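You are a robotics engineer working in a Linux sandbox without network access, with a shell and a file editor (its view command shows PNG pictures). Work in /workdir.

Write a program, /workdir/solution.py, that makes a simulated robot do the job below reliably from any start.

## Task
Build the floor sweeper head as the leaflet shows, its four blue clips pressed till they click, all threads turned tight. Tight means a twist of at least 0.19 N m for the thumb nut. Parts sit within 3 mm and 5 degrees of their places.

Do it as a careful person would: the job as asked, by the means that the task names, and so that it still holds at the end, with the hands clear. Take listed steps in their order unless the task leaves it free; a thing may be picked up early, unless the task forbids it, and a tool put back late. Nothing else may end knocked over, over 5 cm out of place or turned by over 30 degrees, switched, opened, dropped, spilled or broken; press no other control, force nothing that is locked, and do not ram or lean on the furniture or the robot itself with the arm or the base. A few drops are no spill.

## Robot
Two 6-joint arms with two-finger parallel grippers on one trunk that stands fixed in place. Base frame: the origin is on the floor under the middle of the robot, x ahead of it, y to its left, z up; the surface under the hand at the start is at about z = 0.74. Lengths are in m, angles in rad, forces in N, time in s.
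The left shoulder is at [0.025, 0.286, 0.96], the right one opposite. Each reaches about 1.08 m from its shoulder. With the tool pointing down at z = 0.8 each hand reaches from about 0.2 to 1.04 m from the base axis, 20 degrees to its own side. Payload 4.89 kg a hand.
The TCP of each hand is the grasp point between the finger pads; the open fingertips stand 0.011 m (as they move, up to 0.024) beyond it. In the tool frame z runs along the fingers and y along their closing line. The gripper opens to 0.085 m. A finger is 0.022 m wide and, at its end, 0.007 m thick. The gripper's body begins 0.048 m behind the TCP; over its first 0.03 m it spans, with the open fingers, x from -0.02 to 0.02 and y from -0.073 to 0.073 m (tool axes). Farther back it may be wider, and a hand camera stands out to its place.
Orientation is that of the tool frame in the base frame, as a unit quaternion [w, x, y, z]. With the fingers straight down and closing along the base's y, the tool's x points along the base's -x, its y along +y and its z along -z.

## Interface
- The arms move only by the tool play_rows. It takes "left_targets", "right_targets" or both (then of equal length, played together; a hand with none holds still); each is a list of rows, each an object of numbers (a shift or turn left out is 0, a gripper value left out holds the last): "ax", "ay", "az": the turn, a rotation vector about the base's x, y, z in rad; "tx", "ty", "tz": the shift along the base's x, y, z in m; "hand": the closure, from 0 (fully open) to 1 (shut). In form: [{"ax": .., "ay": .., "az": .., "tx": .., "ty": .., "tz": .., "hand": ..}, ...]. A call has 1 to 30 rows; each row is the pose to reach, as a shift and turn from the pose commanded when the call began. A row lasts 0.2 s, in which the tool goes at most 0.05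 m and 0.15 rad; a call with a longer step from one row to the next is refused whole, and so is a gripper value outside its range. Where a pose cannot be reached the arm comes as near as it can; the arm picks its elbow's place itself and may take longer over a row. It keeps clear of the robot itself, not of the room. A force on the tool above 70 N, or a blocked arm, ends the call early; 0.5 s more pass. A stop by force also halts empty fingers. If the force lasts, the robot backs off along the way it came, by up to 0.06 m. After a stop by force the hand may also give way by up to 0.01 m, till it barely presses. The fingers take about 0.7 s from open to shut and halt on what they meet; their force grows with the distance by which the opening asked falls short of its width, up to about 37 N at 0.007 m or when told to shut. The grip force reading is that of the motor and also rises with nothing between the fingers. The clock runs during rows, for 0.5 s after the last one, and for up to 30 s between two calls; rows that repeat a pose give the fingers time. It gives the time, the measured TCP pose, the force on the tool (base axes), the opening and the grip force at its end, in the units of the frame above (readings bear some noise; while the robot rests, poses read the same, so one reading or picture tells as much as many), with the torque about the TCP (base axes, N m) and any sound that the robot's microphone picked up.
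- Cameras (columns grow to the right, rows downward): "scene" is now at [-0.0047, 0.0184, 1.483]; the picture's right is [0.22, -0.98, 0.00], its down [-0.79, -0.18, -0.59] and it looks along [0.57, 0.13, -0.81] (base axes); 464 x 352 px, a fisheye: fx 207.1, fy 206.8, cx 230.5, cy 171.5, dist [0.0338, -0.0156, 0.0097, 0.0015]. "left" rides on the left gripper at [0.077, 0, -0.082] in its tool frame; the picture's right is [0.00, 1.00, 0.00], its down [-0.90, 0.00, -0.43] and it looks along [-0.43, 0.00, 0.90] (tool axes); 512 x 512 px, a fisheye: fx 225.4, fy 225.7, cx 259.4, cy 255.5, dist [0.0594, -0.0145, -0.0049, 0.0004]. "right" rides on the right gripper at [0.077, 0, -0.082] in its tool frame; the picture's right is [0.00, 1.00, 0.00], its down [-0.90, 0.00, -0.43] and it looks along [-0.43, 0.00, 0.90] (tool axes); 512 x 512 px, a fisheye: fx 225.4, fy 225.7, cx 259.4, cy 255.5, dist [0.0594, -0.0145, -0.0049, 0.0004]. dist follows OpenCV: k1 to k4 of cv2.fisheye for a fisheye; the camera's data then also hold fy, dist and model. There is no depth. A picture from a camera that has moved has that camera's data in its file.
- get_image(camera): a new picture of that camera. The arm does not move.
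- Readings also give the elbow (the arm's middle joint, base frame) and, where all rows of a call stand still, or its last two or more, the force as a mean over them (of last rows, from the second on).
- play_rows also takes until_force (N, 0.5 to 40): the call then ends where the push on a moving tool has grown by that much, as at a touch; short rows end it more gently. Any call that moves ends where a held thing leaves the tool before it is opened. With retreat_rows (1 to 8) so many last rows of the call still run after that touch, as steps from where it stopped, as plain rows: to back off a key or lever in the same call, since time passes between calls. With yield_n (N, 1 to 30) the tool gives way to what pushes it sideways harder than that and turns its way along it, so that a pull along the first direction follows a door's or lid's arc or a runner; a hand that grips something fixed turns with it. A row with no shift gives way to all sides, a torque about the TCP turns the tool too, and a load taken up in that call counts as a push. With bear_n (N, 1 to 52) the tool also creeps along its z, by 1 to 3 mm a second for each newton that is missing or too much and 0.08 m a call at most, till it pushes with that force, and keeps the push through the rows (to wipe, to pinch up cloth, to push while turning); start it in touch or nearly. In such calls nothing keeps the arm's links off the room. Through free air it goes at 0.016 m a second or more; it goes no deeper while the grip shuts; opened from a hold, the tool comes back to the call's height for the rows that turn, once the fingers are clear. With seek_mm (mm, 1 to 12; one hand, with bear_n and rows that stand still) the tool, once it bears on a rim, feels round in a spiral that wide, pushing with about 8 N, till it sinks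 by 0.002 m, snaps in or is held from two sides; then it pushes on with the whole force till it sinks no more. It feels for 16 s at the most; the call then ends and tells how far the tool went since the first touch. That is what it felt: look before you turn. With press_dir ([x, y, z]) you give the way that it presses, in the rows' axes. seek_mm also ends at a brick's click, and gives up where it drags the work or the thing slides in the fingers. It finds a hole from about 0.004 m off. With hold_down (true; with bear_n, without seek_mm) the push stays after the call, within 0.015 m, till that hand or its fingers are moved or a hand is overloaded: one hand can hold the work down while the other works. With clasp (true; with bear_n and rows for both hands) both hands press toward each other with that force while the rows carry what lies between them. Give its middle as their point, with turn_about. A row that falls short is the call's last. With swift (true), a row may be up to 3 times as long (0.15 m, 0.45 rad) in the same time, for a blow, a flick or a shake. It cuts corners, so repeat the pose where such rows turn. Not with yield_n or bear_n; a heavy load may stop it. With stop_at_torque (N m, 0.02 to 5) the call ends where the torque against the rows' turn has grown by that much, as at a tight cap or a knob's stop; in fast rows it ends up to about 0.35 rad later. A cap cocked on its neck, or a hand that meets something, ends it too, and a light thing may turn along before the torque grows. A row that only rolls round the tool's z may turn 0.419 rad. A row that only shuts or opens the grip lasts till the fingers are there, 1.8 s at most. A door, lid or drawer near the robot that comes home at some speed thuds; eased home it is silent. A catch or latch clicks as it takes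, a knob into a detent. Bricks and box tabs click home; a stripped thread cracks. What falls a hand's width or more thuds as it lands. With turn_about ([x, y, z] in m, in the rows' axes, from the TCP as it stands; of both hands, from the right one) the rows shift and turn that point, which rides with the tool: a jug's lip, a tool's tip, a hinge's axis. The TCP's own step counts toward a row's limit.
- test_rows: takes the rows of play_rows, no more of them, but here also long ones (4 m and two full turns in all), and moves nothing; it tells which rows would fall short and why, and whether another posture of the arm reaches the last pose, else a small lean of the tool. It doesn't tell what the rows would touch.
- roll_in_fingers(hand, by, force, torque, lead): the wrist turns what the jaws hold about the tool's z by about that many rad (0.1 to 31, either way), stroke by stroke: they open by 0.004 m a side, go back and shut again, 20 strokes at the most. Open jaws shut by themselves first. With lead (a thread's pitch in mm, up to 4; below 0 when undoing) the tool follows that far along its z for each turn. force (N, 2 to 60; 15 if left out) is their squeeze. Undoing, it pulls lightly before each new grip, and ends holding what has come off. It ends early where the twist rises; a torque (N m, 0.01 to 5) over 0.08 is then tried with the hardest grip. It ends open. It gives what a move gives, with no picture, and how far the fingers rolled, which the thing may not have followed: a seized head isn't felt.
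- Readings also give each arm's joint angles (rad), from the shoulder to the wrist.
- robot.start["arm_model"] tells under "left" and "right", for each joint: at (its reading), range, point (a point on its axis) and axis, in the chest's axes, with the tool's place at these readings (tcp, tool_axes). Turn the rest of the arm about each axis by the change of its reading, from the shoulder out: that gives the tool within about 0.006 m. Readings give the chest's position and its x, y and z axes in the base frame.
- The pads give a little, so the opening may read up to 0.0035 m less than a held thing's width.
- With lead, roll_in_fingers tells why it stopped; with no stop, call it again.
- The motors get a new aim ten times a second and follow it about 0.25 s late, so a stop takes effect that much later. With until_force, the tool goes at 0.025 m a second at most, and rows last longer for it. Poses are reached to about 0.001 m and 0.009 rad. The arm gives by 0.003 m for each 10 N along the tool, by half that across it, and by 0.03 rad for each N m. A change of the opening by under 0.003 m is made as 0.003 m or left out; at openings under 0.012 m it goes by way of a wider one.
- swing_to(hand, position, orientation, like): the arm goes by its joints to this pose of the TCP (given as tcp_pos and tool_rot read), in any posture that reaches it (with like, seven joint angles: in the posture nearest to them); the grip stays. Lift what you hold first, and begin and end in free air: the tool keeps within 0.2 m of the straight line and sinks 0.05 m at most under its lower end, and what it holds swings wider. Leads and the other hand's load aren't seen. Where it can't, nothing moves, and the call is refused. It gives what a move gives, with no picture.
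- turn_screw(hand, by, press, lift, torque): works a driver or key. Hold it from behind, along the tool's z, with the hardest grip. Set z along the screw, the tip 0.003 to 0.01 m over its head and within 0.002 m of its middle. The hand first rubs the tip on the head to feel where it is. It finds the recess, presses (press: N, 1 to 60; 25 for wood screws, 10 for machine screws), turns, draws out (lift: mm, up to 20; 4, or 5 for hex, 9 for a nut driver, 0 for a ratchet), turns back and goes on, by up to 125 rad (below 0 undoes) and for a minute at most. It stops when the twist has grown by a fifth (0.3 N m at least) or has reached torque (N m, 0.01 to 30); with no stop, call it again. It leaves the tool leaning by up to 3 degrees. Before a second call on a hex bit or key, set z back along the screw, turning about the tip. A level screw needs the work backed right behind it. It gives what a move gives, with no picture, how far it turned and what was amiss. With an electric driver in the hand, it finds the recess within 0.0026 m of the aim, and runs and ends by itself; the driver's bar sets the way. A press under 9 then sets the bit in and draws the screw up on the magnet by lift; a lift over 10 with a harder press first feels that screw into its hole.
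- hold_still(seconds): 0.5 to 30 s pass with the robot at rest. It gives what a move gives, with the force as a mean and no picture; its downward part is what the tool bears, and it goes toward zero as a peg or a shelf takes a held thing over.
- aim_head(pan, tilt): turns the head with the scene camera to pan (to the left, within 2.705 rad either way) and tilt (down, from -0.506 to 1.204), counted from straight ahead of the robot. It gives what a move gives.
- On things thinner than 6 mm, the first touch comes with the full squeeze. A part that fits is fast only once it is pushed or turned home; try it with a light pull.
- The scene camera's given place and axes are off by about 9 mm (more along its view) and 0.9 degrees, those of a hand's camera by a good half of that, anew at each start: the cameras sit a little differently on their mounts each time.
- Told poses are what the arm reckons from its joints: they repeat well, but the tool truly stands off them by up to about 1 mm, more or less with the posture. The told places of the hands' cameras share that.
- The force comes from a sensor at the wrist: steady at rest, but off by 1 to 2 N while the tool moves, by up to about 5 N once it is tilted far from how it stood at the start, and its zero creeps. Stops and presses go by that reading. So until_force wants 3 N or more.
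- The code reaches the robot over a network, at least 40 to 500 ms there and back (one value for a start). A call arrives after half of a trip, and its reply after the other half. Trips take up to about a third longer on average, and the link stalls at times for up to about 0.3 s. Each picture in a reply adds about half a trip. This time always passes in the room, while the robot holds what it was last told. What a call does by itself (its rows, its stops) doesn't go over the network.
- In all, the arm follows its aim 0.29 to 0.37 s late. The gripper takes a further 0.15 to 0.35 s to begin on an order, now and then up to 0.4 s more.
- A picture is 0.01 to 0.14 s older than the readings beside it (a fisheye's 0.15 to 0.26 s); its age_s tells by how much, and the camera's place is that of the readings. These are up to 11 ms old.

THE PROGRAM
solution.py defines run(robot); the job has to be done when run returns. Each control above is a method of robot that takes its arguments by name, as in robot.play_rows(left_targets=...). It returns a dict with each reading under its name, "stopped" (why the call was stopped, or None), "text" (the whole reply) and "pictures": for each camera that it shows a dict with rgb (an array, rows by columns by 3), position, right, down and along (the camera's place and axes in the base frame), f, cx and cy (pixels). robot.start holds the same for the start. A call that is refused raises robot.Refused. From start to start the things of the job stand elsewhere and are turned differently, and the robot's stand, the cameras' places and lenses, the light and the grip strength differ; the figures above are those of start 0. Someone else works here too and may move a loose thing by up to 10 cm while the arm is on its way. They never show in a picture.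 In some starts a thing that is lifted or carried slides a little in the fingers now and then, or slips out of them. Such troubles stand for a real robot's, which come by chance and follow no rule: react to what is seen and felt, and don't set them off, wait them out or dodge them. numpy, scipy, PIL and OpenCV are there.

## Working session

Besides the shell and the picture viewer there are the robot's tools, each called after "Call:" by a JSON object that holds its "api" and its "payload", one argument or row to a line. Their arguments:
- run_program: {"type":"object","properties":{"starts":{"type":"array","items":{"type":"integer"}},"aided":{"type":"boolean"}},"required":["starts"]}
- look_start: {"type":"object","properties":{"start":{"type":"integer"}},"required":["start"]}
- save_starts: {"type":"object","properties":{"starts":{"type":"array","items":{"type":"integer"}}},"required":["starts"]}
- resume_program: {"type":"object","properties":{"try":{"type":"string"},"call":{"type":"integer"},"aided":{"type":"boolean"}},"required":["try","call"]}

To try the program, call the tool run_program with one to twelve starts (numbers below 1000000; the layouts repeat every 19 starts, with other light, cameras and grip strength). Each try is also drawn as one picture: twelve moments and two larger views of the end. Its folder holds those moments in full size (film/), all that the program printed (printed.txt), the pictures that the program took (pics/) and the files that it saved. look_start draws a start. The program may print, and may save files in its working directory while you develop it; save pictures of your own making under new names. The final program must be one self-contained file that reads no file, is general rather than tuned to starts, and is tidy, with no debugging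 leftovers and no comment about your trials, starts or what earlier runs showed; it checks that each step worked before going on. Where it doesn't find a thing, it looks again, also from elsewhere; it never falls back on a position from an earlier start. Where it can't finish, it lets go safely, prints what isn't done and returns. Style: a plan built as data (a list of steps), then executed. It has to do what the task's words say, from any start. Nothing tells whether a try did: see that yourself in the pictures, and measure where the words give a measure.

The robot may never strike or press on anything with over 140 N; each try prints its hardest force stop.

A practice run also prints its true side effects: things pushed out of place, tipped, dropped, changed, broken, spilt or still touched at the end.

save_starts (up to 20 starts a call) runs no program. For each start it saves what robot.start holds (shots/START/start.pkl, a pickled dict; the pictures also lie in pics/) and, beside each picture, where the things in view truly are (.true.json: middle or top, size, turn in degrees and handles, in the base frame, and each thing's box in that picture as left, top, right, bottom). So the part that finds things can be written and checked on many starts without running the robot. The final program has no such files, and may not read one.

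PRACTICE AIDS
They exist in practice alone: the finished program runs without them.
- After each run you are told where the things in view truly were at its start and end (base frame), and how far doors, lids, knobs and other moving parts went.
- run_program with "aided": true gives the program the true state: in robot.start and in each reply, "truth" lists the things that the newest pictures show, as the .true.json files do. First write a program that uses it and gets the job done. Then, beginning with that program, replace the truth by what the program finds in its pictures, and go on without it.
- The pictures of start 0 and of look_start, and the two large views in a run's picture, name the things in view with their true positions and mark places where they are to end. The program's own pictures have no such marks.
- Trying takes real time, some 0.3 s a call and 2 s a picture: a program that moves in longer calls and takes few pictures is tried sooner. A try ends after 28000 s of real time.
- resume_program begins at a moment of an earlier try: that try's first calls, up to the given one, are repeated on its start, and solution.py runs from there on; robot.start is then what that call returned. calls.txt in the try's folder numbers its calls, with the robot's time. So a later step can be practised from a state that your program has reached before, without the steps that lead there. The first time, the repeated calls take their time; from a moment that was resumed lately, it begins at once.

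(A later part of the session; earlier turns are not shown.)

```bash
cd /workdir && cat src/10_geom.py src/20_models.py src/25_gripper.py
```

```text
import collections
import functools
import itertools
from dataclasses import dataclass, field, replace

import cv2
import numpy as np
from scipy import ndimage
from scipy.optimize import least_squares
from scipy.spatial import ConvexHull, cKDTree
from scipy.spatial.transform import Rotation

MM = 0.001
DEG = np.pi / 180
X, Y, Z = np.eye(3)


# ---------------------------------------------------------------- poses (4 x 4 matrices)

def pose(shift=(0, 0, 0), turn=(0, 0, 0)):
    """A pose from a shift and a rotation vector or matrix."""
    T = np.eye(4)
    T[:3, :3] = turn if np.ndim(turn) == 2 else Rotation.from_rotvec(turn).as_matrix()
    T[:3, 3] = shift
    return T


def about(point, shift=(0, 0, 0), turn=(0, 0, 0)):
    """The motion that turns about a point and shifts it."""
    return pose(point + shift, turn) @ pose(-point)


def inverse(T):
    return pose(-T[:3, :3].T @ T[:3, 3], T[:3, :3].T)


def place(T, points):
    return np.asarray(points) @ T[:3, :3].T + T[:3, 3]


def shifted(T, shift):
    return pose(T[:3, 3] + shift, T[:3, :3])


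def nudged(T, step):
    """T shifted by step[:3] and turned about its own origin by step[3:], both in the outer axes."""
    return pose(T[:3, 3] + step[:3], Rotation.from_rotvec(step[3:]).as_matrix() @ T[:3, :3])


def between(A, B):
    """The step that nudges A to B."""
    return np.r_[B[:3, 3] - A[:3, 3], Rotation.from_matrix(B[:3, :3] @ A[:3, :3].T).as_rotvec()]


def norm(v):
    return np.linalg.norm(v, axis=-1)


def unit(v):
    return v / np.maximum(norm(v), 1e-12)[..., None]


def heading(T):
    return np.arctan2(T[1, 0], T[0, 0])


def tilt(T):
    """The angle between the pose's z and straight up."""
    return np.arccos(np.clip(T[2, 2], -1, 1))


# ---------------------------------------------------------------- shapes (unions of convex pieces, given in mm)

def box(x, y, z):
    """Corners of a box; each argument is a range, or a width about 0."""
    spans = [s if np.ndim(s) else (-s / 2, s / 2) for s in (x, y, z)]
    return np.array(list(itertools.product(*spans)), float)


def prism(outline, y):
    """An outline in x and z, drawn out along y."""
    return np.array([(x, side, z) for x, z in outline for side in (-y / 2, y / 2)], float)


def rod(diameter, z, x=0.0, y=0.0, sides=24):
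    a = np.arange(sides) * 2 * np.pi / sides
    return np.array([(x + diameter / 2 * np.cos(t), y + diameter / 2 * np.sin(t), h) for t in a for h in z])


def frame(x, y, inner_x, inner_y, wall, z):
    """Four walls round a rectangular opening."""
    a, b = inner_x / 2, inner_y / 2
    walls = [box((a, a + wall), 2 * (b + wall), z), box((-a - wall, -a), 2 * (b + wall), z),
             box(2 * a, (b, b + wall), z), box(2 * a, (-b - wall, -b), z)]
    return [w + (x, y, 0) for w in walls]


def mirrored(pieces, *axes):
    for axis in axes:
        pieces = pieces + [p * (1 - 2 * axis) for p in pieces]
    return pieces


class Shape:
    """A solid with sample points on its edges. Rings (x, y, z, diameter) are the rims of upright holes."""

    def __init__(self, pieces, rings=(), spacing=2.0):
        self.pieces = [np.asarray(p, float) * MM for p in pieces]
        self.corners = np.vstack(self.pieces)
        self.low, self.high = self.corners.min(0), self.corners.max(0)
        self.middle = (self.low + self.high) / 2
        self.radius = norm(self.corners - self.middle).max()
        planes, samples = [], []
        for piece in self.pieces:
            equations = ConvexHull(piece).equations
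            faces = equations[np.unique(np.round(equations, 5) + 0.0, axis=0, return_index=True)[1]]
            planes.append(faces)
            samples += self._edges(piece, faces, spacing * MM)
        self.planes = np.vstack(planes)
        self.starts = np.cumsum([0] + [len(p) for p in planes[:-1]])
        samples = self._creases(np.array(samples))
        for x, y, z, diameter in rings:
            for t in np.linspace(0, 2 * np.pi, max(12, int(diameter * 4 / spacing)), endpoint=False):
                out = np.array([np.cos(t), np.sin(t), 0])
                samples.append([(np.array([x, y, z]) + out * diameter / 2) * MM, np.cross(Z, out), Z, -out, Z])
        self.points, self.along, self.face_a, self.face_b, self.outward = np.array(samples).transpose(1, 0, 2)
        self.smooth = np.sum(self.face_a * self.face_b, 1) > 0.9

    @staticmethod
    def _edges(piece, faces, spacing):
        on = np.abs(piece @ faces[:, :3].T + faces[:, 3]) < 1e-7
        samples = []
        for i, j in np.argwhere(np.triu(on.T.astype(int) @ on == 2, 1)):
            a, b = piece[on[:, i] & on[:, j]]
            count = max(1, round(norm(b - a) / spacing))
            samples += [[a + (b - a) * (k + 0.5) / count, unit(b - a), faces[i, :3], faces[j, :3]]
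                        for k in range(count)]
        return samples

    def _creases(self, samples):
        """Keeps the edge samples that are edges of the union too, each with a direction into free air."""
        point, _, a, b = samples.transpose(1, 0, 2)
        ways = np.array([unit(a + b), unit(a - b), unit(b - a)])
        free = np.array([self.distance(point + 0.1 * MM * way) > 0 for way in ways])
        keep = np.flatnonzero(free.all(0) | (free.sum(0) == 1))
        keep = keep[np.unique(np.round(point[keep], 5), axis=0, return_index=True)[1]]
        return [[*samples[i], ways[free[:, i].argmax(), i]] for i in keep]

    def distance(self, points):
        """A lower bound of each point's distance from the solid; below 0 inside."""
        heights = points @ self.planes[:, :3].T + self.planes[:, 3]
        return np.maximum.reduceat(heights, self.starts, axis=1).min(1)

    def cast(self, eye, rays, margin=0.0):
        """How far each unit ray from the eye goes before it meets the solid, grown by margin."""
        depth = np.full(len(rays), np.inf)
        ahead = np.maximum(rays @ (self.middle - eye), 0)
        near = np.flatnonzero(np.sum((self.middle - eye) ** 2) - ahead ** 2 < (self.radius + 2 * margin + MM) ** 2)
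        for batch in np.array_split(near, len(near) // 1000 + 1):
            drop = rays[batch].astype(np.float32) @ -self.planes[:, :3].T.astype(np.float32)
            drop[np.abs(drop) < 1e-9] = 1e-9
            t = (self.planes[:, :3] @ eye + self.planes[:, 3] - margin).astype(np.float32) / drop
            enter = np.maximum(np.maximum.reduceat(np.where(drop > 0, t, 0), self.starts, axis=1), 0)
            leave = np.minimum.reduceat(np.where(drop < 0, t, np.inf), self.starts, axis=1)
            depth[batch] = np.where(enter < leave, enter, np.inf).min(1)
        return depth

    def hides(self, points, eye, margin=0.0):
        return self.cast(eye, unit(points - eye), margin) < norm(points - eye)


def clearance(moving, solids, enough=15 * MM):
    """The least distance between two lists of (shape, pose)s, below 0 where they overlap, and at most enough."""
    least = enough
    for (a, A), (b, B) in itertools.product(moving, solids):
        if norm(place(A, a.middle) - place(B, b.middle)) < a.radius + b.radius + least:
            for points, solid in ((place(inverse(B) @ A, a.points), b), (place(inverse(A) @ B, b.points), a)):
                points = points[np.all((points > solid.low - enough) & (points < solid.high + enough), 1)]
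                least = solid.distance(points).min(initial=least)
    return least


def lowest(solids):
    return min(place(T, shape.corners)[:, 2].min() for shape, T in solids)


def highest(solids):
    return max(place(T, shape.corners)[:, 2].max() for shape, T in solids)


# ---------------------------------------------------------------- the kit
# Every shape stands on z = 0 as it does in the finished head, with y along the rollers.

ALONG_Y = Rotation.from_rotvec(X * np.pi / 2).as_matrix()

PLATE_PIECES = (mirrored([box(200, (69, 100), (0, 4))], Y) + mirrored([box((46, 100), 138, (0, 4))], X)
                + [box(16, 138, (0, 4))])
PLATE = Shape(PLATE_PIECES, spacing=5)
CHASSIS = Shape(PLATE_PIECES
                + mirrored(frame(27.25, 80, 23.2, 15.2, 2.6, (4, 14)) + frame(53.3, 62, 7, 9, 2.7, (4, 14)), X, Y)
                + mirrored(frame(78.85, 0, 29.3, 121.3, 2.7, (4, 13)), X)
                + mirrored([rod(10.5, (4, 36.5), 0, 55), rod(5.4, (36.5, 82.5), 0, 55)], Y), spacing=4)
BLOCK = Shape([box(22, 14, (0, 11.3))]
              + mirrored([prism([(3.4, 11.3), (11, 11.3), (11, 26), (6, 26), (3.4, 22.6)], 14)], X), spacing=1.5)
CLIP = Shape([box(29, 16, (7, 16)), box(5.6, 12, (0, 7))]
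             + mirrored([prism([(11.6, 7), (14.5, 7), (14.5, 0), (13, 0), (11.6, 2.2)], 14)], X), spacing=1.5)
ROLLER = Shape([rod(35, (-68, 68)) @ ALONG_Y + (0, 0, 17.5), rod(5, (-86, 86)) @ ALONG_Y + (0, 0, 17.5)], spacing=3)
COMB = Shape([box(8, 132, (18, 30)), box(2, 103, (4, 18))] + mirrored([box(6, (58, 66), (0, 18))], Y), spacing=2.5)
BIN = Shape([box(28, 120, (0, 3))] + frame(0, 0, 22.2, 114.2, 2.9, (3, 28)), spacing=3)
HOOD = Shape([box(200, 200, (0, 43)), box(31.6, 152, (43, 57))], [(0, y, 57, 7) for y in (-55, 55)], spacing=5)
BRACKET = Shape([box(26, 140, (0, 8)), rod(25.9, (8, 48))], [(0, -55, 8, 7), (0, 55, 8, 7), (0, 0, 48, 19)], spacing=3)
NUT = Shape([rod(15.5, (0, 4.3)), rod(25.6, (4.3, 14.7))], [(0, 0, 14.7, 6.4)], spacing=1.5)

# The workplace, in the chassis's frame: the board with its holders, and the room behind it that the leaflet may take.
TABLE_Z = -10 * MM
TABLE = Shape([box(1200, 1600, (-60, -10))], spacing=400)
BOARD = Shape([box((-115, 215), 880, (-10, 0))], spacing=20)
HOLDERS = Shape([box(20, 10, (0, 27)) + (x, -235 + y, 0) for x in (-75, -5) for y in (-77, 77)]
                + [box(15, 17, (0, 8)) + (x, -235 + y, 0) for x in (60, 105) for y in (-62, 62)], spacing=4)
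LEAFLET_ROOM = Shape([prism([(220, -10), (440, -10), (440, 290), (355, 290)], 520) - (0, 20, 0)], spacing=15)

# The leaflet's sheet and its whole stand, from the middle of its lower edge.
SHEET = Shape([prism([(0, 0), (3, 0), (144, 265), (141, 265)], 420)], spacing=6)
STAND = Shape([prism([(-7, 0), (195, 0), (155, 272), (134, 272)], 428)], spacing=15)

# Colours, relative to the white table.
WOOD, WHITE = (0.74, 0.61, 0.49), (1.0, 1.0, 1.0)
BLUE, GREEN, ORANGE, RED = (0.27, 0.46, 0.89), (0.36, 0.74, 0.46), (0.78, 0.38, 0.11), (0.82, 0.28, 0.25)
PALETTE = [WOOD, WHITE, BLUE, GREEN, ORANGE, RED]
WHITE_LEVEL = 180.0

UPRIGHT, ON_HEAD, ON_SIDE, ON_FACE = (0, 0, 0), (0, np.pi, 0), (0, np.pi / 2, 0), (np.pi / 2, 0, 0)


@dataclass(eq=False)
class Kind:
    """A kind of part. Its sites are where it can be gripped: the closing line, the point between the fingertips
    and the width there, in mm, the best first. Its rests are the ways it can lie. Bluest is the most by which
    its blue may outweigh its red, which tells a plain grey from the slate of the chassis."""
    name: str
    number: int
    shape: Shape
    colour: tuple
    brightness: tuple = (0.1, 2.0)
    rests: tuple = (UPRIGHT,)
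    sites: list = field(default_factory=list)
    bluest: float = np.inf
    hollow: bool = False


@dataclass(eq=False)
class Thing:
    kind: Kind
    pose: np.ndarray

    @property
    def solid(self):
        return self.kind.shape, self.pose

    @property
    def middle(self):
        return place(self.pose, self.kind.shape.middle)

    def fills(self, T):
        """Whether the thing takes up the same room as it would at T, judged by its upper half. A roller has play
        along its axle, so it has to be centred too."""
        shape, off = self.kind.shape, inverse(T) @ self.pose
        upper = shape.corners[shape.corners[:, 2] > shape.middle[2]]
        near = shape.distance(place(off, upper)).max() < 2.5 * MM + shape.radius / 100
        return near and tilt(off) < 15 * DEG and (shape is not ROLLER or abs(off[1, 3]) < 2.3 * MM)


ANY_REST, LONG_REST = (UPRIGHT, ON_SIDE, ON_FACE, ON_HEAD), (UPRIGHT, ON_SIDE, ON_HEAD)
STATIONS = (0, -16, 16, -32, 32)
BASE = Kind("chassis", 1, CHASSIS, WHITE, (0.27, 0.66))
BEARING_BLOCK = Kind("bearing block", 4, BLOCK, WHITE, (0.5, 2.0), ANY_REST,
                     [(X, (0, 0, 15), 22), (Y, (0, 0, 15), 14), (Z, (0, 0, 13), 26)], bluest=1.06)
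BRUSH_ROLLER = Kind("brush roller", 2, ROLLER, WHITE, (0.0, 0.38), bluest=1.06,
                    sites=[(X, (0, y, 13.5), 35) for y in (*STATIONS, -54, 54)]
                    + [(X, (0, y, 13.5), 5) for y in (-82, 82)])
BEARING_CLIP = Kind("bearing clip", 4, CLIP, BLUE, rests=ANY_REST,
                    sites=[(X, (0, 0, 8), 29), (Y, (0, 0, 10), 16), (Z, (0, 0, 8), 16)])
ROLLER_COMB = Kind("roller comb", 2, COMB, GREEN, rests=LONG_REST,
                   sites=[(X, (0, y, 24.5), 8) for y in STATIONS] + [(Z, (0, y, 15), 30) for y in (-60, 60)])
DUST_BOX = Kind("dust box", 2, BIN, ORANGE, rests=LONG_REST,
                sites=[(X, (x, y, 14), 2.9) for y in STATIONS for x in (-12.55, 12.55)]
                + [(line, (0, y, 14), 28) for line in (X, Z) for y in (-40, 40)])
SWEEPER_HOOD = Kind("hood", 1, HOOD, RED, sites=[(X, (0, y, 47.5), 32) for y in (0, -16, 16)], hollow=True)
POLE_BRACKET = Kind("pole bracket", 1, BRACKET, WHITE, (0.1, 2.0), (UPRIGHT, ON_SIDE),
                    [(X, (0, y, 4.5), 26) for y in (0, -16, 16)] + [(Z, (0, y, 4), 8) for y in (-50, 50)])
THUMB_NUT = Kind("thumb nut", 2, NUT, WHITE, (0.0, 0.36), LONG_REST,
                 [((np.cos(a), np.sin(a), 0), (0, 0, z), 25.6) for z in (6, 10) for a in np.arange(8) * np.pi / 8])
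LARGEST_FIRST = [SWEEPER_HOOD, BRUSH_ROLLER, DUST_BOX, ROLLER_COMB, POLE_BRACKET, BEARING_CLIP, THUMB_NUT,
                 BEARING_BLOCK]


# ---------------------------------------------------------------- the gripper and the arm

FULL_GAP = 85.1 * MM
DOWN = np.diag([-1.0, 1.0, -1.0])
LENS = np.array([77.5, 0.0, -82.0]) * MM


def tip_reach(gap):
    """How far the fingertips stand beyond the TCP at this opening."""
    return np.sqrt((57.5 * MM) ** 2 - (gap / 2 - 5.7 * MM) ** 2) - 33.2 * MM


def link(joints, radius, width):
    """The hull of round joints at (y, z) in the fingers' plane."""
    ring = [(radius * np.cos(t), radius * np.sin(t)) for t in np.arange(0.5, 8) * np.pi / 4]
    return np.array([(x, y + dy, z + dz) for y, z in joints for dy, dz in ring for x in (-width / 2, width / 2)])


def hull(points):
    return points[ConvexHull(points).vertices]


@functools.lru_cache(maxsize=None)
def gripper_shape(gap_mm, whole):
    g, tip = gap_mm / 2, tip_reach(gap_mm * MM) / MM
    swing = 0.8 * (1 - gap_mm * MM / FULL_GAP) - 0.13
    knuckle, heel = (30.6 + 31.8 * np.cos(swing), -83.5 + 31.8 * np.sin(swing)), (g + 25.5, tip - 51)
    pieces = mirrored([box(22, (g, g + 7), (tip - 38, tip)), box(15, (g + 7, g + 14), (tip - 42, tip - 5)),
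                       hull(link([(g + 8, tip - 44.5), heel], 6.5, 27)), hull(link([heel, knuckle], 7, 27)),
                       hull(link([(13.2, -77.5), (g + 8, tip - 44.5)], 6.5, 39))], Y)
    pieces += [prism([(-20, -48), (20, -48), (24, -80), (-24, -80)], 60), rod(84, (-150, -76), sides=12)]
    if whole:
        pieces += [box((-58, -28), 50, (-135, -73)), box((40, 100), 44, (-120, -74)), rod(100, (-300, -150), sides=12)]
    return Shape(pieces, spacing=5)


def gripper(gap, whole=True):
    """The gripper in the tool's frame; whole adds the camera and the wrist."""
    return gripper_shape(max(1, round(gap / MM)), whole)


class Linkage:
    """Kinematics of one arm with its elbow up, as if it were the left one; side -1 mirrors it."""
    UPPER, FORE, OFFSET, WRIST, HAND = 0.425, 0.3922, 0.134, 0.0997, 0.2419
    LOWEST_WRIST = 0.885
    LOW = np.array([-2.9, -1.6, 0.22, -1.1, 0.4, -2.95])
    HIGH = np.array([2.9, 1.9, 2.75, 4.7, np.pi - 0.4, 2.95])

    def __init__(self, side, base):
        self.mirror = np.diag([1.0, side, 1.0, 1.0])
        self.base = np.array(base) * (1, side, 1)

    def tool(self, joints):
        pan, lift, elbow, pitch, lean, roll = joints
        plane = Rotation.from_euler("Z", -pan).as_matrix()
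        turn = plane @ Rotation.from_euler("YXZ", [lift + elbow - pitch, lean - np.pi / 2, roll]).as_matrix()
        reach = [(self.UPPER, lift), (self.FORE, lift + elbow), (self.WRIST, lift + elbow - pitch + np.pi / 2)]
        wrist = sum(length * np.array([np.sin(a), 0, np.cos(a)]) for length, a in reach) - self.OFFSET * Y
        return self.mirror @ pose(self.base + plane @ wrist - self.HAND * turn[:, 2], turn @ DOWN) @ self.mirror

    def joints(self, T, slack=0.0):
        """The joint angles for a tool pose, or None where it is out of comfortable reach."""
        T = self.mirror @ T @ self.mirror
        wrist = T[:3, 3] - self.HAND * T[:3, 2] - self.base
        span = norm(wrist[:2])
        if span < 1.5 * self.OFFSET:
            return None
        pan = -np.arctan2(wrist[1], wrist[0]) - np.arcsin(self.OFFSET / span)
        back = Rotation.from_euler("Z", pan).as_matrix()
        turn = back @ T[:3, :3] @ DOWN
        slope, roll = np.arctan2(turn[0, 2], turn[2, 2]), np.arctan2(turn[1, 0], turn[1, 1])
        lean = -np.arcsin(np.clip(turn[1, 2], -1, 1))
        ahead, _, up = back @ wrist - self.WRIST * np.array([np.cos(slope), 0, -np.sin(slope)])
        if self.base[2] + up < self.LOWEST_WRIST - slack / 10:
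            return None
        bend = (ahead ** 2 + up ** 2 - self.UPPER ** 2 - self.FORE ** 2) / (2 * self.UPPER * self.FORE)
        elbow = np.arccos(np.clip(bend, -1, 1))
        lift = np.arctan2(ahead, up) - np.arctan2(self.FORE * np.sin(elbow), self.UPPER + self.FORE * np.cos(elbow))
        joints = np.array([pan, lift, elbow, lift + elbow - slope, lean + np.pi / 2, roll])
        return joints if np.all((joints > self.LOW - slack) & (joints < self.HIGH + slack)) else None
```

```bash
cd /workdir && cat src/30_view.py src/40_arm.py src/50_chassis.py
```

```text
# ---------------------------------------------------------------- pictures, and fitting shapes to them

class View:
    """A fisheye picture with the pose of its camera."""

    def __init__(self, picture, mount=np.eye(4), white=1.0):
        axes = np.column_stack([picture["right"], picture["down"], picture["along"]])
        self.told = pose(picture["position"], Rotation.from_matrix(axes).as_matrix())
        self.pose = self.told @ mount
        self.focal = np.array([picture["f"], picture["fy"]])
        self.centre = np.array([picture["cx"], picture["cy"]])
        self.bend = np.r_[1.0, picture["dist"]]
        self.rgb = (picture["rgb"] / white).astype(np.float32)
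        self.blockers = []
        self.picture, self.white = picture, white  # DEV

    @property
    def eye(self):
        return self.pose[:3, 3]

    def project(self, points):
        p = (points - self.eye) @ self.pose[:3, :3]
        off = np.maximum(np.hypot(p[..., 0], p[..., 1]), 1e-12)
        angle = np.arctan2(off, p[..., 2])
        radius = np.minimum(angle, 1.6) * np.polyval(self.bend[::-1], np.minimum(angle, 1.6) ** 2)
        return self.centre + self.focal * p[..., :2] * (radius / off)[..., None]

    def project_with_slopes(self, points):
        """The points' pixels, and how these move with a shift along x, y and z."""
        pixels = self.project(points)
        return pixels, (self.project(points[:, None] + 1e-5 * np.eye(3)) - pixels[:, None]) / 1e-5

    def rays(self, pixels):
        p = (np.asarray(pixels) - self.centre) / self.focal
        table = np.linspace(0, 1.6, 400)
        angle = np.interp(norm(p), table * np.polyval(self.bend[::-1], table ** 2), table)[..., None]
        return np.concatenate([unit(p) * np.sin(angle), np.cos(angle)], -1) @ self.pose[:3, :3].T

    def covers(self, pixels):
        return norm(pixels - self.centre) < 245

    def sample(self, image, pixels):
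        pixels = pixels.astype(np.float32)
        return cv2.remap(image, pixels[..., 0], pixels[..., 1], cv2.INTER_LINEAR, borderMode=cv2.BORDER_REPLICATE)

    def clear(self, points, others=(), margin=0.7 * MM):
        """Which points are in the picture and hidden neither by the fingers nor by the other (shape, pose)s."""
        seen = self.covers(self.project(points))
        for shape, T in itertools.chain(self.blockers, others):
            back = inverse(T)
            seen[seen] = ~shape.hides(place(back, points[seen]), place(back, self.eye), margin)
        return seen

    def coarse_rays(self):
        height, width = self.rgb.shape[:2]
        return self.rays(np.stack(np.meshgrid(np.arange(0.5, width, 2), np.arange(0.5, height, 2)), -1))

    def depth(self, solids, margin=0.0):
        """A picture of the distances to the nearest of these (shape, pose)s."""
        rays = self.coarse_rays.reshape(-1, 3)
        depth = np.full(len(rays), 9.0)
        for shape, T in solids:
            depth = np.minimum(depth, shape.cast(place(inverse(T), self.eye), rays @ T[:3, :3], margin))
        return depth.reshape(self.coarse_rays.shape[:2]).astype(np.float32).repeat(2, 0).repeat(2, 1)

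    def open_area(self):
        """A picture that is 1 where neither the gripper nor the lens's rim blocks the sight."""
        inside = self.covers(np.indices(self.rgb.shape[:2]).transpose(1, 2, 0)[..., ::-1])
        return (inside & (self.depth(self.blockers, 2.5 * MM) > 1)).astype(np.float32)

    def shades(self):
        """For each pixel, the nearest hue of the palette, the brightness relative to the table's, and blue over red."""
        rgb = cv2.GaussianBlur(self.rgb, (0, 0), 0.7) / WHITE_LEVEL
        hue, light = (rgb @ unit(np.array(PALETTE, np.float32)).T).argmax(2), rgb.max(2)
        hue[(light < 0.1) | (light < 0.33) & (hue == PALETTE.index(WOOD))] = PALETTE.index(WHITE)
        red, _, blue = cv2.split(cv2.GaussianBlur(rgb, (0, 0), 0.7) + 0.01)
        return hue, light, blue / red

    def shows(self, kind, shade=1.0):
        """Where the picture has the kind's colour; with shade below 1, also that much darker."""
        (hue, light, tint), (darkest, lightest) = self.shades, kind.brightness
        bright = (light >= shade * darkest) & (light <= lightest)
        return bright & (hue == PALETTE.index(kind.colour)) & (tint < kind.bluest)

    def tally(self, thing, others):
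        """Of the pixels that the thing would cover, how many have its colour, are in sight, and there are in all."""
        own = self.depth([thing.solid], -0.5 * MM)
        seen = (own < np.minimum(1, self.depth(others, MM) + MM)) & (self.open_area > 0)
        return np.array([np.sum(seen & self.shows(thing.kind)), seen.sum(), np.sum(own < 1)])


def visible_edges(view, shape, T, others=()):
    """Indices of the shape's edge samples that show in the view."""
    eye = place(inverse(T), view.eye)
    sight = unit(eye - shape.points)
    a, b = np.sum(shape.face_a * sight, 1), np.sum(shape.face_b * sight, 1)
    shows = np.where(shape.smooth, a * b < 0, True) & (np.abs(np.sum(shape.along * sight, 1)) < 0.97)
    index = np.flatnonzero(shows)
    index = index[~shape.hides(shape.points[index] + 0.15 * MM * shape.outward[index], eye)]
    return index[view.clear(place(T, shape.points[index]), others)]


def edge_normals(view, points, along):
    """Pixels of edge points, the edges' normals there, and how far a shift of a point moves it along that normal."""
    pixels, slopes = view.project_with_slopes(points)
    normals = unit(np.einsum("ki,kij->kj", along, slopes)) @ np.array([[0, 1], [-1, 0]])
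    return pixels, normals, np.einsum("kij,kj->ki", slopes, normals)


def nearest_edges(view, pixels, normals, reach):
    """Along each normal, the offset in pixels and the strength of the likeliest colour edge."""
    step = 0.5
    offsets = np.arange(-np.ceil(2 * reach) - 4, np.ceil(2 * reach) + 5) * step
    lines = pixels[:, None] + offsets[:, None] * normals[:, None]
    sideways = 1.2 * normals[:, None, ::-1] * (1, -1)
    colours = sum(view.sample(view.rgb, lines + k * sideways) for k in (-1, 0, 1)) / 3
    slope = norm(ndimage.gaussian_filter1d(colours, 1.0, axis=1, order=1))[:, 3:-3] / step
    left, middle, right = slope[:, :-2], slope[:, 1:-1], slope[:, 2:]
    offsets = offsets[4:-4]
    merit = np.where((middle >= left) & (middle > right), np.sqrt(middle) * np.exp(-(offsets / reach) ** 2), 0)
    best = (np.arange(len(pixels)), merit.argmax(1))
    curve = np.minimum(left[best] - 2 * middle[best] + right[best], -1e-6)
    fine = np.clip((left[best] - right[best]) / curve / 2, -1, 1) * step
    return offsets[best[1]] + fine, np.where(merit[best] > 0, middle[best], 0)


def firmness(shift, turn):
    """Information matrix of a pose that is known to these shifts and turns along the outer axes."""
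    return np.diag(1 / np.r_[np.broadcast_to(shift, 3), np.broadcast_to(turn, 3)] ** 2)


@dataclass
class Fit:
    pose: np.ndarray
    support: float
    count: int
    information: np.ndarray

    @property
    def evidence(self):
        return self.count * (self.support - 0.2)


def fit_edges(views, shape, T, prior, others=(), reaches=(6, 4, 3, 2, 1.5, 1.5), anchor=None):
    """Moves the pose T till the shape's edges lie on the pictures' edges; prior ties it to the anchor."""
    anchor = T if anchor is None else anchor
    support, count, information = 0.0, 0, prior
    for reach in reaches:
        rows, offsets, strengths = [], [], []
        for view in views:
            index = visible_edges(view, shape, T, others)
            if len(index):
                points = place(T, shape.points[index])
                pixels, normals, slopes = edge_normals(view, points, shape.along[index] @ T[:3, :3].T)
                offset, strength = nearest_edges(view, pixels, normals, reach)
                rows.append(np.hstack([slopes, np.cross(points - T[:3, 3], slopes)]))
                offsets.append(offset)
                strengths.append(strength)
        if not rows:
            break
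        rows, offsets, strengths = np.vstack(rows), np.concatenate(offsets), np.concatenate(strengths)
        trust = strengths ** 2 / (strengths ** 2 + 10.0 ** 2)
        step, drift = np.zeros(6), between(anchor, T)
        for scale in np.array([1.0, 0.5, 0.3, 0.25]) * reach:
            weights = trust / (1 + ((offsets - rows @ step) / scale) ** 2) ** 2
            information = (rows.T * weights) @ rows + prior
            step = np.linalg.solve(information, (rows.T * weights) @ offsets - prior @ drift)
        T = nudged(T, step)
        support, count = np.mean(trust * np.exp(-((offsets - rows @ step) / 0.8) ** 2)), len(rows)
    return Fit(T, support, count, information)


# ---------------------------------------------------------------- moving and sensing

class Trouble(Exception):
    """A try at a step went wrong; the step can be tried anew."""


MISHAPS = (Trouble, ValueError, cv2.error)  # the last two come of fits to pictures that show too little


def upright_tool(position, yaw=0.0, pitch=0.0):
    """A tool pose with the fingers down, turned by yaw and then pitched away from its camera."""
    return pose(position, Rotation.from_euler("ZY", [yaw, -pitch]).as_matrix() @ DOWN)


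def tool_yaw(T):
    return heading(T @ pose(turn=DOWN))


def backed(T, distance):
    """The tool pose T drawn back along its fingers."""
    return T @ pose(-distance * Z)


class Arm:
    """One arm with its gripper and camera. `aim` is the pose last commanded, `pose` the one measured, and `held`
    the thing in the fingers, with its pose in the tool's frame."""

    def __init__(self, robot, readings, name):
        self.robot, self.readings, self.name = robot, readings, name
        self.side = 1 if name == "left" else -1
        self.base = np.array(readings["chest position"]) + robot.start["arm_model"][name]["point"][0]
        self.linkage = Linkage(self.side, self.base)
        self.aim = self.pose
        self.mount, self.white = np.eye(4), np.ones(3)
        self.partner = self.held = self.grasp = None
        self.sounds = ""

    @property
    def pose(self):
        turn = Rotation.from_quat(np.roll(self.readings[f"{self.name}_tool_rot"], -1))
        return pose(self.readings[f"{self.name}_tcp_pos"], turn.as_matrix())

    @property
    def gap(self):
        return self.readings[f"{self.name}_finger_gap"]

    def spans(self, grasp):
        """Whether the fingers stand as they would in this grasp."""
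        return max(0.8 * MM, grasp.width - 4 * MM - 2 * grasp.sway) < self.gap < grasp.width + 1.5 * MM + grasp.sway

    def reaches(self, *poses):
        return all(self.linkage.joints(T) is not None for T in poses)

    def call(self, control, **arguments):
        try:
            reply = getattr(self.robot, control)(**arguments)
        except self.robot.Refused as refusal:
            raise Trouble(f"{control} was refused: {refusal}") from None
        self.readings.update(reply)
        self.sounds += str(reply.get("heard", ""))
        TRACE_CALL(self, reply)
        return reply

    def play(self, poses, gap=None, **options):
        """Runs through the poses, a row each, and tells why it stopped early, if it did."""
        for first in range(0, len(poses), 20):
            batch = poses[first:first + 20]
            rows = [dict(zip(("tx", "ty", "tz", "ax", "ay", "az"), between(self.aim, T).tolist())) for T in batch]
            if gap is not None:
                rows[0]["hand"] = float(np.clip(1 - gap / FULL_GAP, 0, 1))
            stopped = self.call("play_rows", **{f"{self.name}_targets": rows}, **options)["stopped"]
            self.aim = self.pose if stopped else batch[-1]
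            if stopped:
                return stopped
        return None

    def settle(self):
        """Draws the aim toward the measured pose, in free air and at rest, so that the two do not drift apart."""
        miss = between(self.aim, self.pose)
        self.aim = nudged(self.aim, miss if norm(miss[:3]) > 1.2 * MM or norm(miss[3:]) > DEG else miss / 2)
        return miss

    def line(self, T):
        """Poses on the straight way to T."""
        step = between(self.aim, T)
        count = int(max(norm(step[:3]) / 0.045, norm(step[3:]) / 0.14)) + 1
        return [nudged(self.aim, step * (k + 1) / count) for k in range(count)]

    def route(self, start, goal, raised):
        """Poses on the way by the joints from start to goal; `raised` lifts a pose clear of the bench."""
        ends = [raised(start), raised(goal)]
        first, last = self.linkage.joints(ends[0], slack=np.inf), self.linkage.joints(ends[1], slack=0.15)
        if first is None or last is None:
            return None
        floor = min(T[2, 3] for T in ends)
        way = [self.linkage.tool(first + (last - first) * f) for f in np.linspace(0, 1, 40)]
        way = [start] + [raised(shifted(T, Z * max(0.0, floor - T[2, 3]))) for T in way] + [goal]
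        steps = np.array([between(A, B) for A, B in zip(way, way[1:])])
        clock = np.r_[0, np.cumsum(np.maximum(norm(steps[:, :3]) / 0.045, norm(steps[:, 3:]) / 0.135) + 1e-9)]
        spans = [(a, b) for a, b in itertools.pairwise(clock[[0, 1, -2, -1]]) if b - a > 0.02]
        ticks = [t for a, b in spans for t in np.linspace(a, b, int(b - a) + 2)[1:]]
        legs = np.minimum(np.searchsorted(clock, ticks) - 1, len(steps) - 1)
        poses = [nudged(way[i], steps[i] * (t - clock[i]) / (clock[i + 1] - clock[i])) for i, t in zip(legs, ticks)]
        return poses[:-1] + [goal]

    def follow(self, poses, gap=None):
        """Moves through free air and comes to rest."""
        stopped = self.play(poses + poses[-1:], gap)
        miss = self.settle()
        if stopped or norm(miss[:3]) > 12 * MM or norm(miss[3:]) > 3 * DEG:
            raise Trouble(f"the {self.name} hand fell short of its aim ({stopped or 'out of reach'})")

    def move(self, T, gap=None):
        self.follow(self.line(T), gap)

    def feel(self, T, force=4.0):
        """Goes straight to T, but only till a push of this many newtons; tells whether it met one."""
        start, step = self.aim, between(self.aim, T)
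        stopped = self.play(self.line(T), until_force=force)
        if stopped and "as much as was asked" not in stopped:
            raise Trouble(f"the {self.name} hand was {stopped}")
        if stopped:
            done = between(start, self.pose)[:3] @ step[:3] / (step[:3] @ step[:3] + 1e-12)
            self.aim = nudged(start, step * np.clip(done, 0, 1))
        return bool(stopped)

    def press(self, force, rows=4, **options):
        """Pushes straight down on the spot. The command then lies as deep as the arm gives under the push."""
        if not self.play([self.aim] * rows, bear_n=force, press_dir=[0, 0, -1], **options):
            self.aim = shifted(self.pose, -0.5 * MM * force * Z)

    def roll(self, angle, torque):
        """Turns a nut between the fingers; gives how far they turned and why they stopped."""
        reply = self.call("roll_in_fingers", hand=self.name, by=angle, lead=float(np.sign(angle)), torque=torque)
        self.aim = self.pose
        return abs(reply.get("fingers rolled", 0.0)), reply["stopped"] or ""

    def grip(self, gap):
        self.play([self.aim], gap)

    def take(self, thing, grasp):
        """Shuts the fingers, which stand round the thing."""
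        self.grip(0.0)
        if not self.spans(grasp):
            raise Trouble(f"the fingers did not close on the {thing.kind.name} as they should")
        ideal = inverse(grasp.tool)
        off_centre = between(ideal, inverse(self.pose) @ thing.pose)[:3] * (1, 0, 1)
        self.held, self.grasp = Thing(thing.kind, shifted(ideal, off_centre)), grasp

    def release(self):
        """Opens the fingers a little; gives what they held, where it is."""
        thing, self.held = self.carried, None
        self.grip(max(self.gap + 5 * MM, 12 * MM))
        return thing

    @property
    def carried(self):
        """The held thing with its pose in the base frame."""
        return self.held and Thing(self.held.kind, self.pose @ self.held.pose)

    def solids(self, T, gap=None):
        """The gripper and what it holds, with the tool at T."""
        held = [(self.held.kind.shape, T @ self.held.pose)] if self.held else []
        return [(gripper(self.gap if gap is None else gap), T)] + held

    def look(self):
        view = View(self.call("get_image", camera=self.name)["pictures"][self.name], self.mount, self.white)
        view.blockers = [(gripper(self.gap + 2 * MM * bool(self.held), whole=False), self.pose)]
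        return view


# ---------------------------------------------------------------- finding the chassis, calibrating the cameras

BENCH_Z = 0.75


def level_grid(x, y, z, cell):
    """Points of a level grid, indexed by x and then y."""
    xs, ys = np.meshgrid(np.arange(*x, cell), np.arange(*y, cell), indexing="ij")
    return np.stack([xs, ys, np.full_like(xs, z)], -1)


def chassis_guesses(view):
    """Poses at which a dark plate with two light windows shows in the view, the likeliest first."""
    cell = 3 * MM
    grid = level_grid((0.2, 1.1), (-0.6, 0.7), BENCH_Z + 6 * MM, cell)
    pixels = view.project(grid)
    seen = view.sample(view.open_area, pixels)
    light = np.log(view.sample(view.rgb, pixels)[..., 0] + 10)
    light = np.clip(light - np.median(light[seen > 0]), -0.7, 0) + 0.3
    patch = level_grid((-0.15, 0.15 + cell / 2), (-0.15, 0.15 + cell / 2), 2 * MM, cell)
    guesses = []
    for yaw in np.arange(-88, 92, 4) * DEG:
        local = place(pose(turn=-yaw * Z), patch.reshape(-1, 3))
        inside, around = PLATE.distance(local) < 0, np.abs(local[:, :2]).max(1) < 0.115
        template = (around & ~inside) / np.sum(around & ~inside) - inside / inside.sum()
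        score = cv2.filter2D(light * seen, -1, template.reshape(patch.shape[:2]), borderType=cv2.BORDER_CONSTANT)
        x, y, _ = grid[np.unravel_index(score.argmax(), score.shape)]
        guesses.append((score.max(), pose((x, y, BENCH_Z), yaw * Z)))
    return [T for _, T in sorted(guesses, key=lambda guess: -guess[0])[:3]]


def fit_chassis(view, T):
    """Fits the bare chassis in one view, from up to about a centimetre off."""
    prior = firmness(0.01, 0.015)
    rough = fit_edges([view], PLATE, T, prior, reaches=(14, 12, 9, 6, 4, 3))
    return fit_edges([view], CHASSIS, rough.pose, prior, reaches=(3, 2, 1.5, 1.5), anchor=T)


def solve_mount(views, fits, chassis):
    """The camera's true pose on its told one, and the chassis's pose, that agree best with fits in several views."""
    seen = [inverse(view.pose) @ fit.pose for view, fit in zip(views, fits)]
    arm_error = np.linalg.inv(firmness(0.4 * MM, 0.07 * DEG))
    scales = [np.linalg.cholesky(np.linalg.inv(4 * np.linalg.inv(fit.information) + arm_error)).T for fit in fits]
    level = pose((*chassis[:2, 3], BENCH_Z), heading(chassis) * Z)

    def misfit(x):
        mount, T = pose(x[:3], x[3:6]), nudged(level, x[6:])
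        each = [scale @ between(T, view.told @ mount @ S) for view, S, scale in zip(views, seen, scales)]
        return np.concatenate(each + [x[:3] / (8 * MM), x[3:6] / DEG, x[8:11] / (MM, 0.02 * DEG, 0.02 * DEG)])

    x = least_squares(misfit, np.zeros(12), loss="soft_l1", x_scale=0.001).x
    return pose(x[:3], x[3:6]), nudged(level, x[6:])


def find_chassis(view):
    return max((fit_chassis(view, T) for T in chassis_guesses(view)), key=lambda fit: fit.support)


def find_leaflet(views, board):
    """The best fit of the leaflet, which stands on the table behind the board."""
    foot = board @ pose((0.24, 0, TABLE_Z))
    views = [view for view in views if norm(view.eye - foot[:3, 3]) < 0.45]
    prior = firmness((8 * MM, 10 * MM, 0.3 * MM), (0.05 * DEG, 0.05 * DEG, 2 * DEG))
    starts = [foot @ pose(Y * y * MM, Z * yaw * DEG) for y in range(-120, 121, 15) for yaw in (-3, 0, 3)]
    rough = max((fit_edges(views, SHEET, T, prior, (), (8, 5, 3)) for T in starts), key=lambda fit: fit.evidence)
    return fit_edges(views, SHEET, rough.pose, prior, (), (3, 2, 1.5))


def calibration(views):
    """The camera's mount, the chassis's pose and the support in the median view, from several views of it."""
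    fits = [find_chassis(views[0])]
    mount, chassis = solve_mount(views[:1], fits, fits[0].pose)
    for _ in range(2):
        for view in views:
            view.pose = view.told @ mount
        fits = [fit_chassis(view, chassis) for view in views]
        bar = 0.75 * max(fit.support for fit in fits)
        good = [(view, fit) for view, fit in zip(views, fits) if fit.support >= bar]
        mount, chassis = solve_mount(*zip(*good), chassis)
    return mount, chassis, np.median([fit.support for fit in fits])
```

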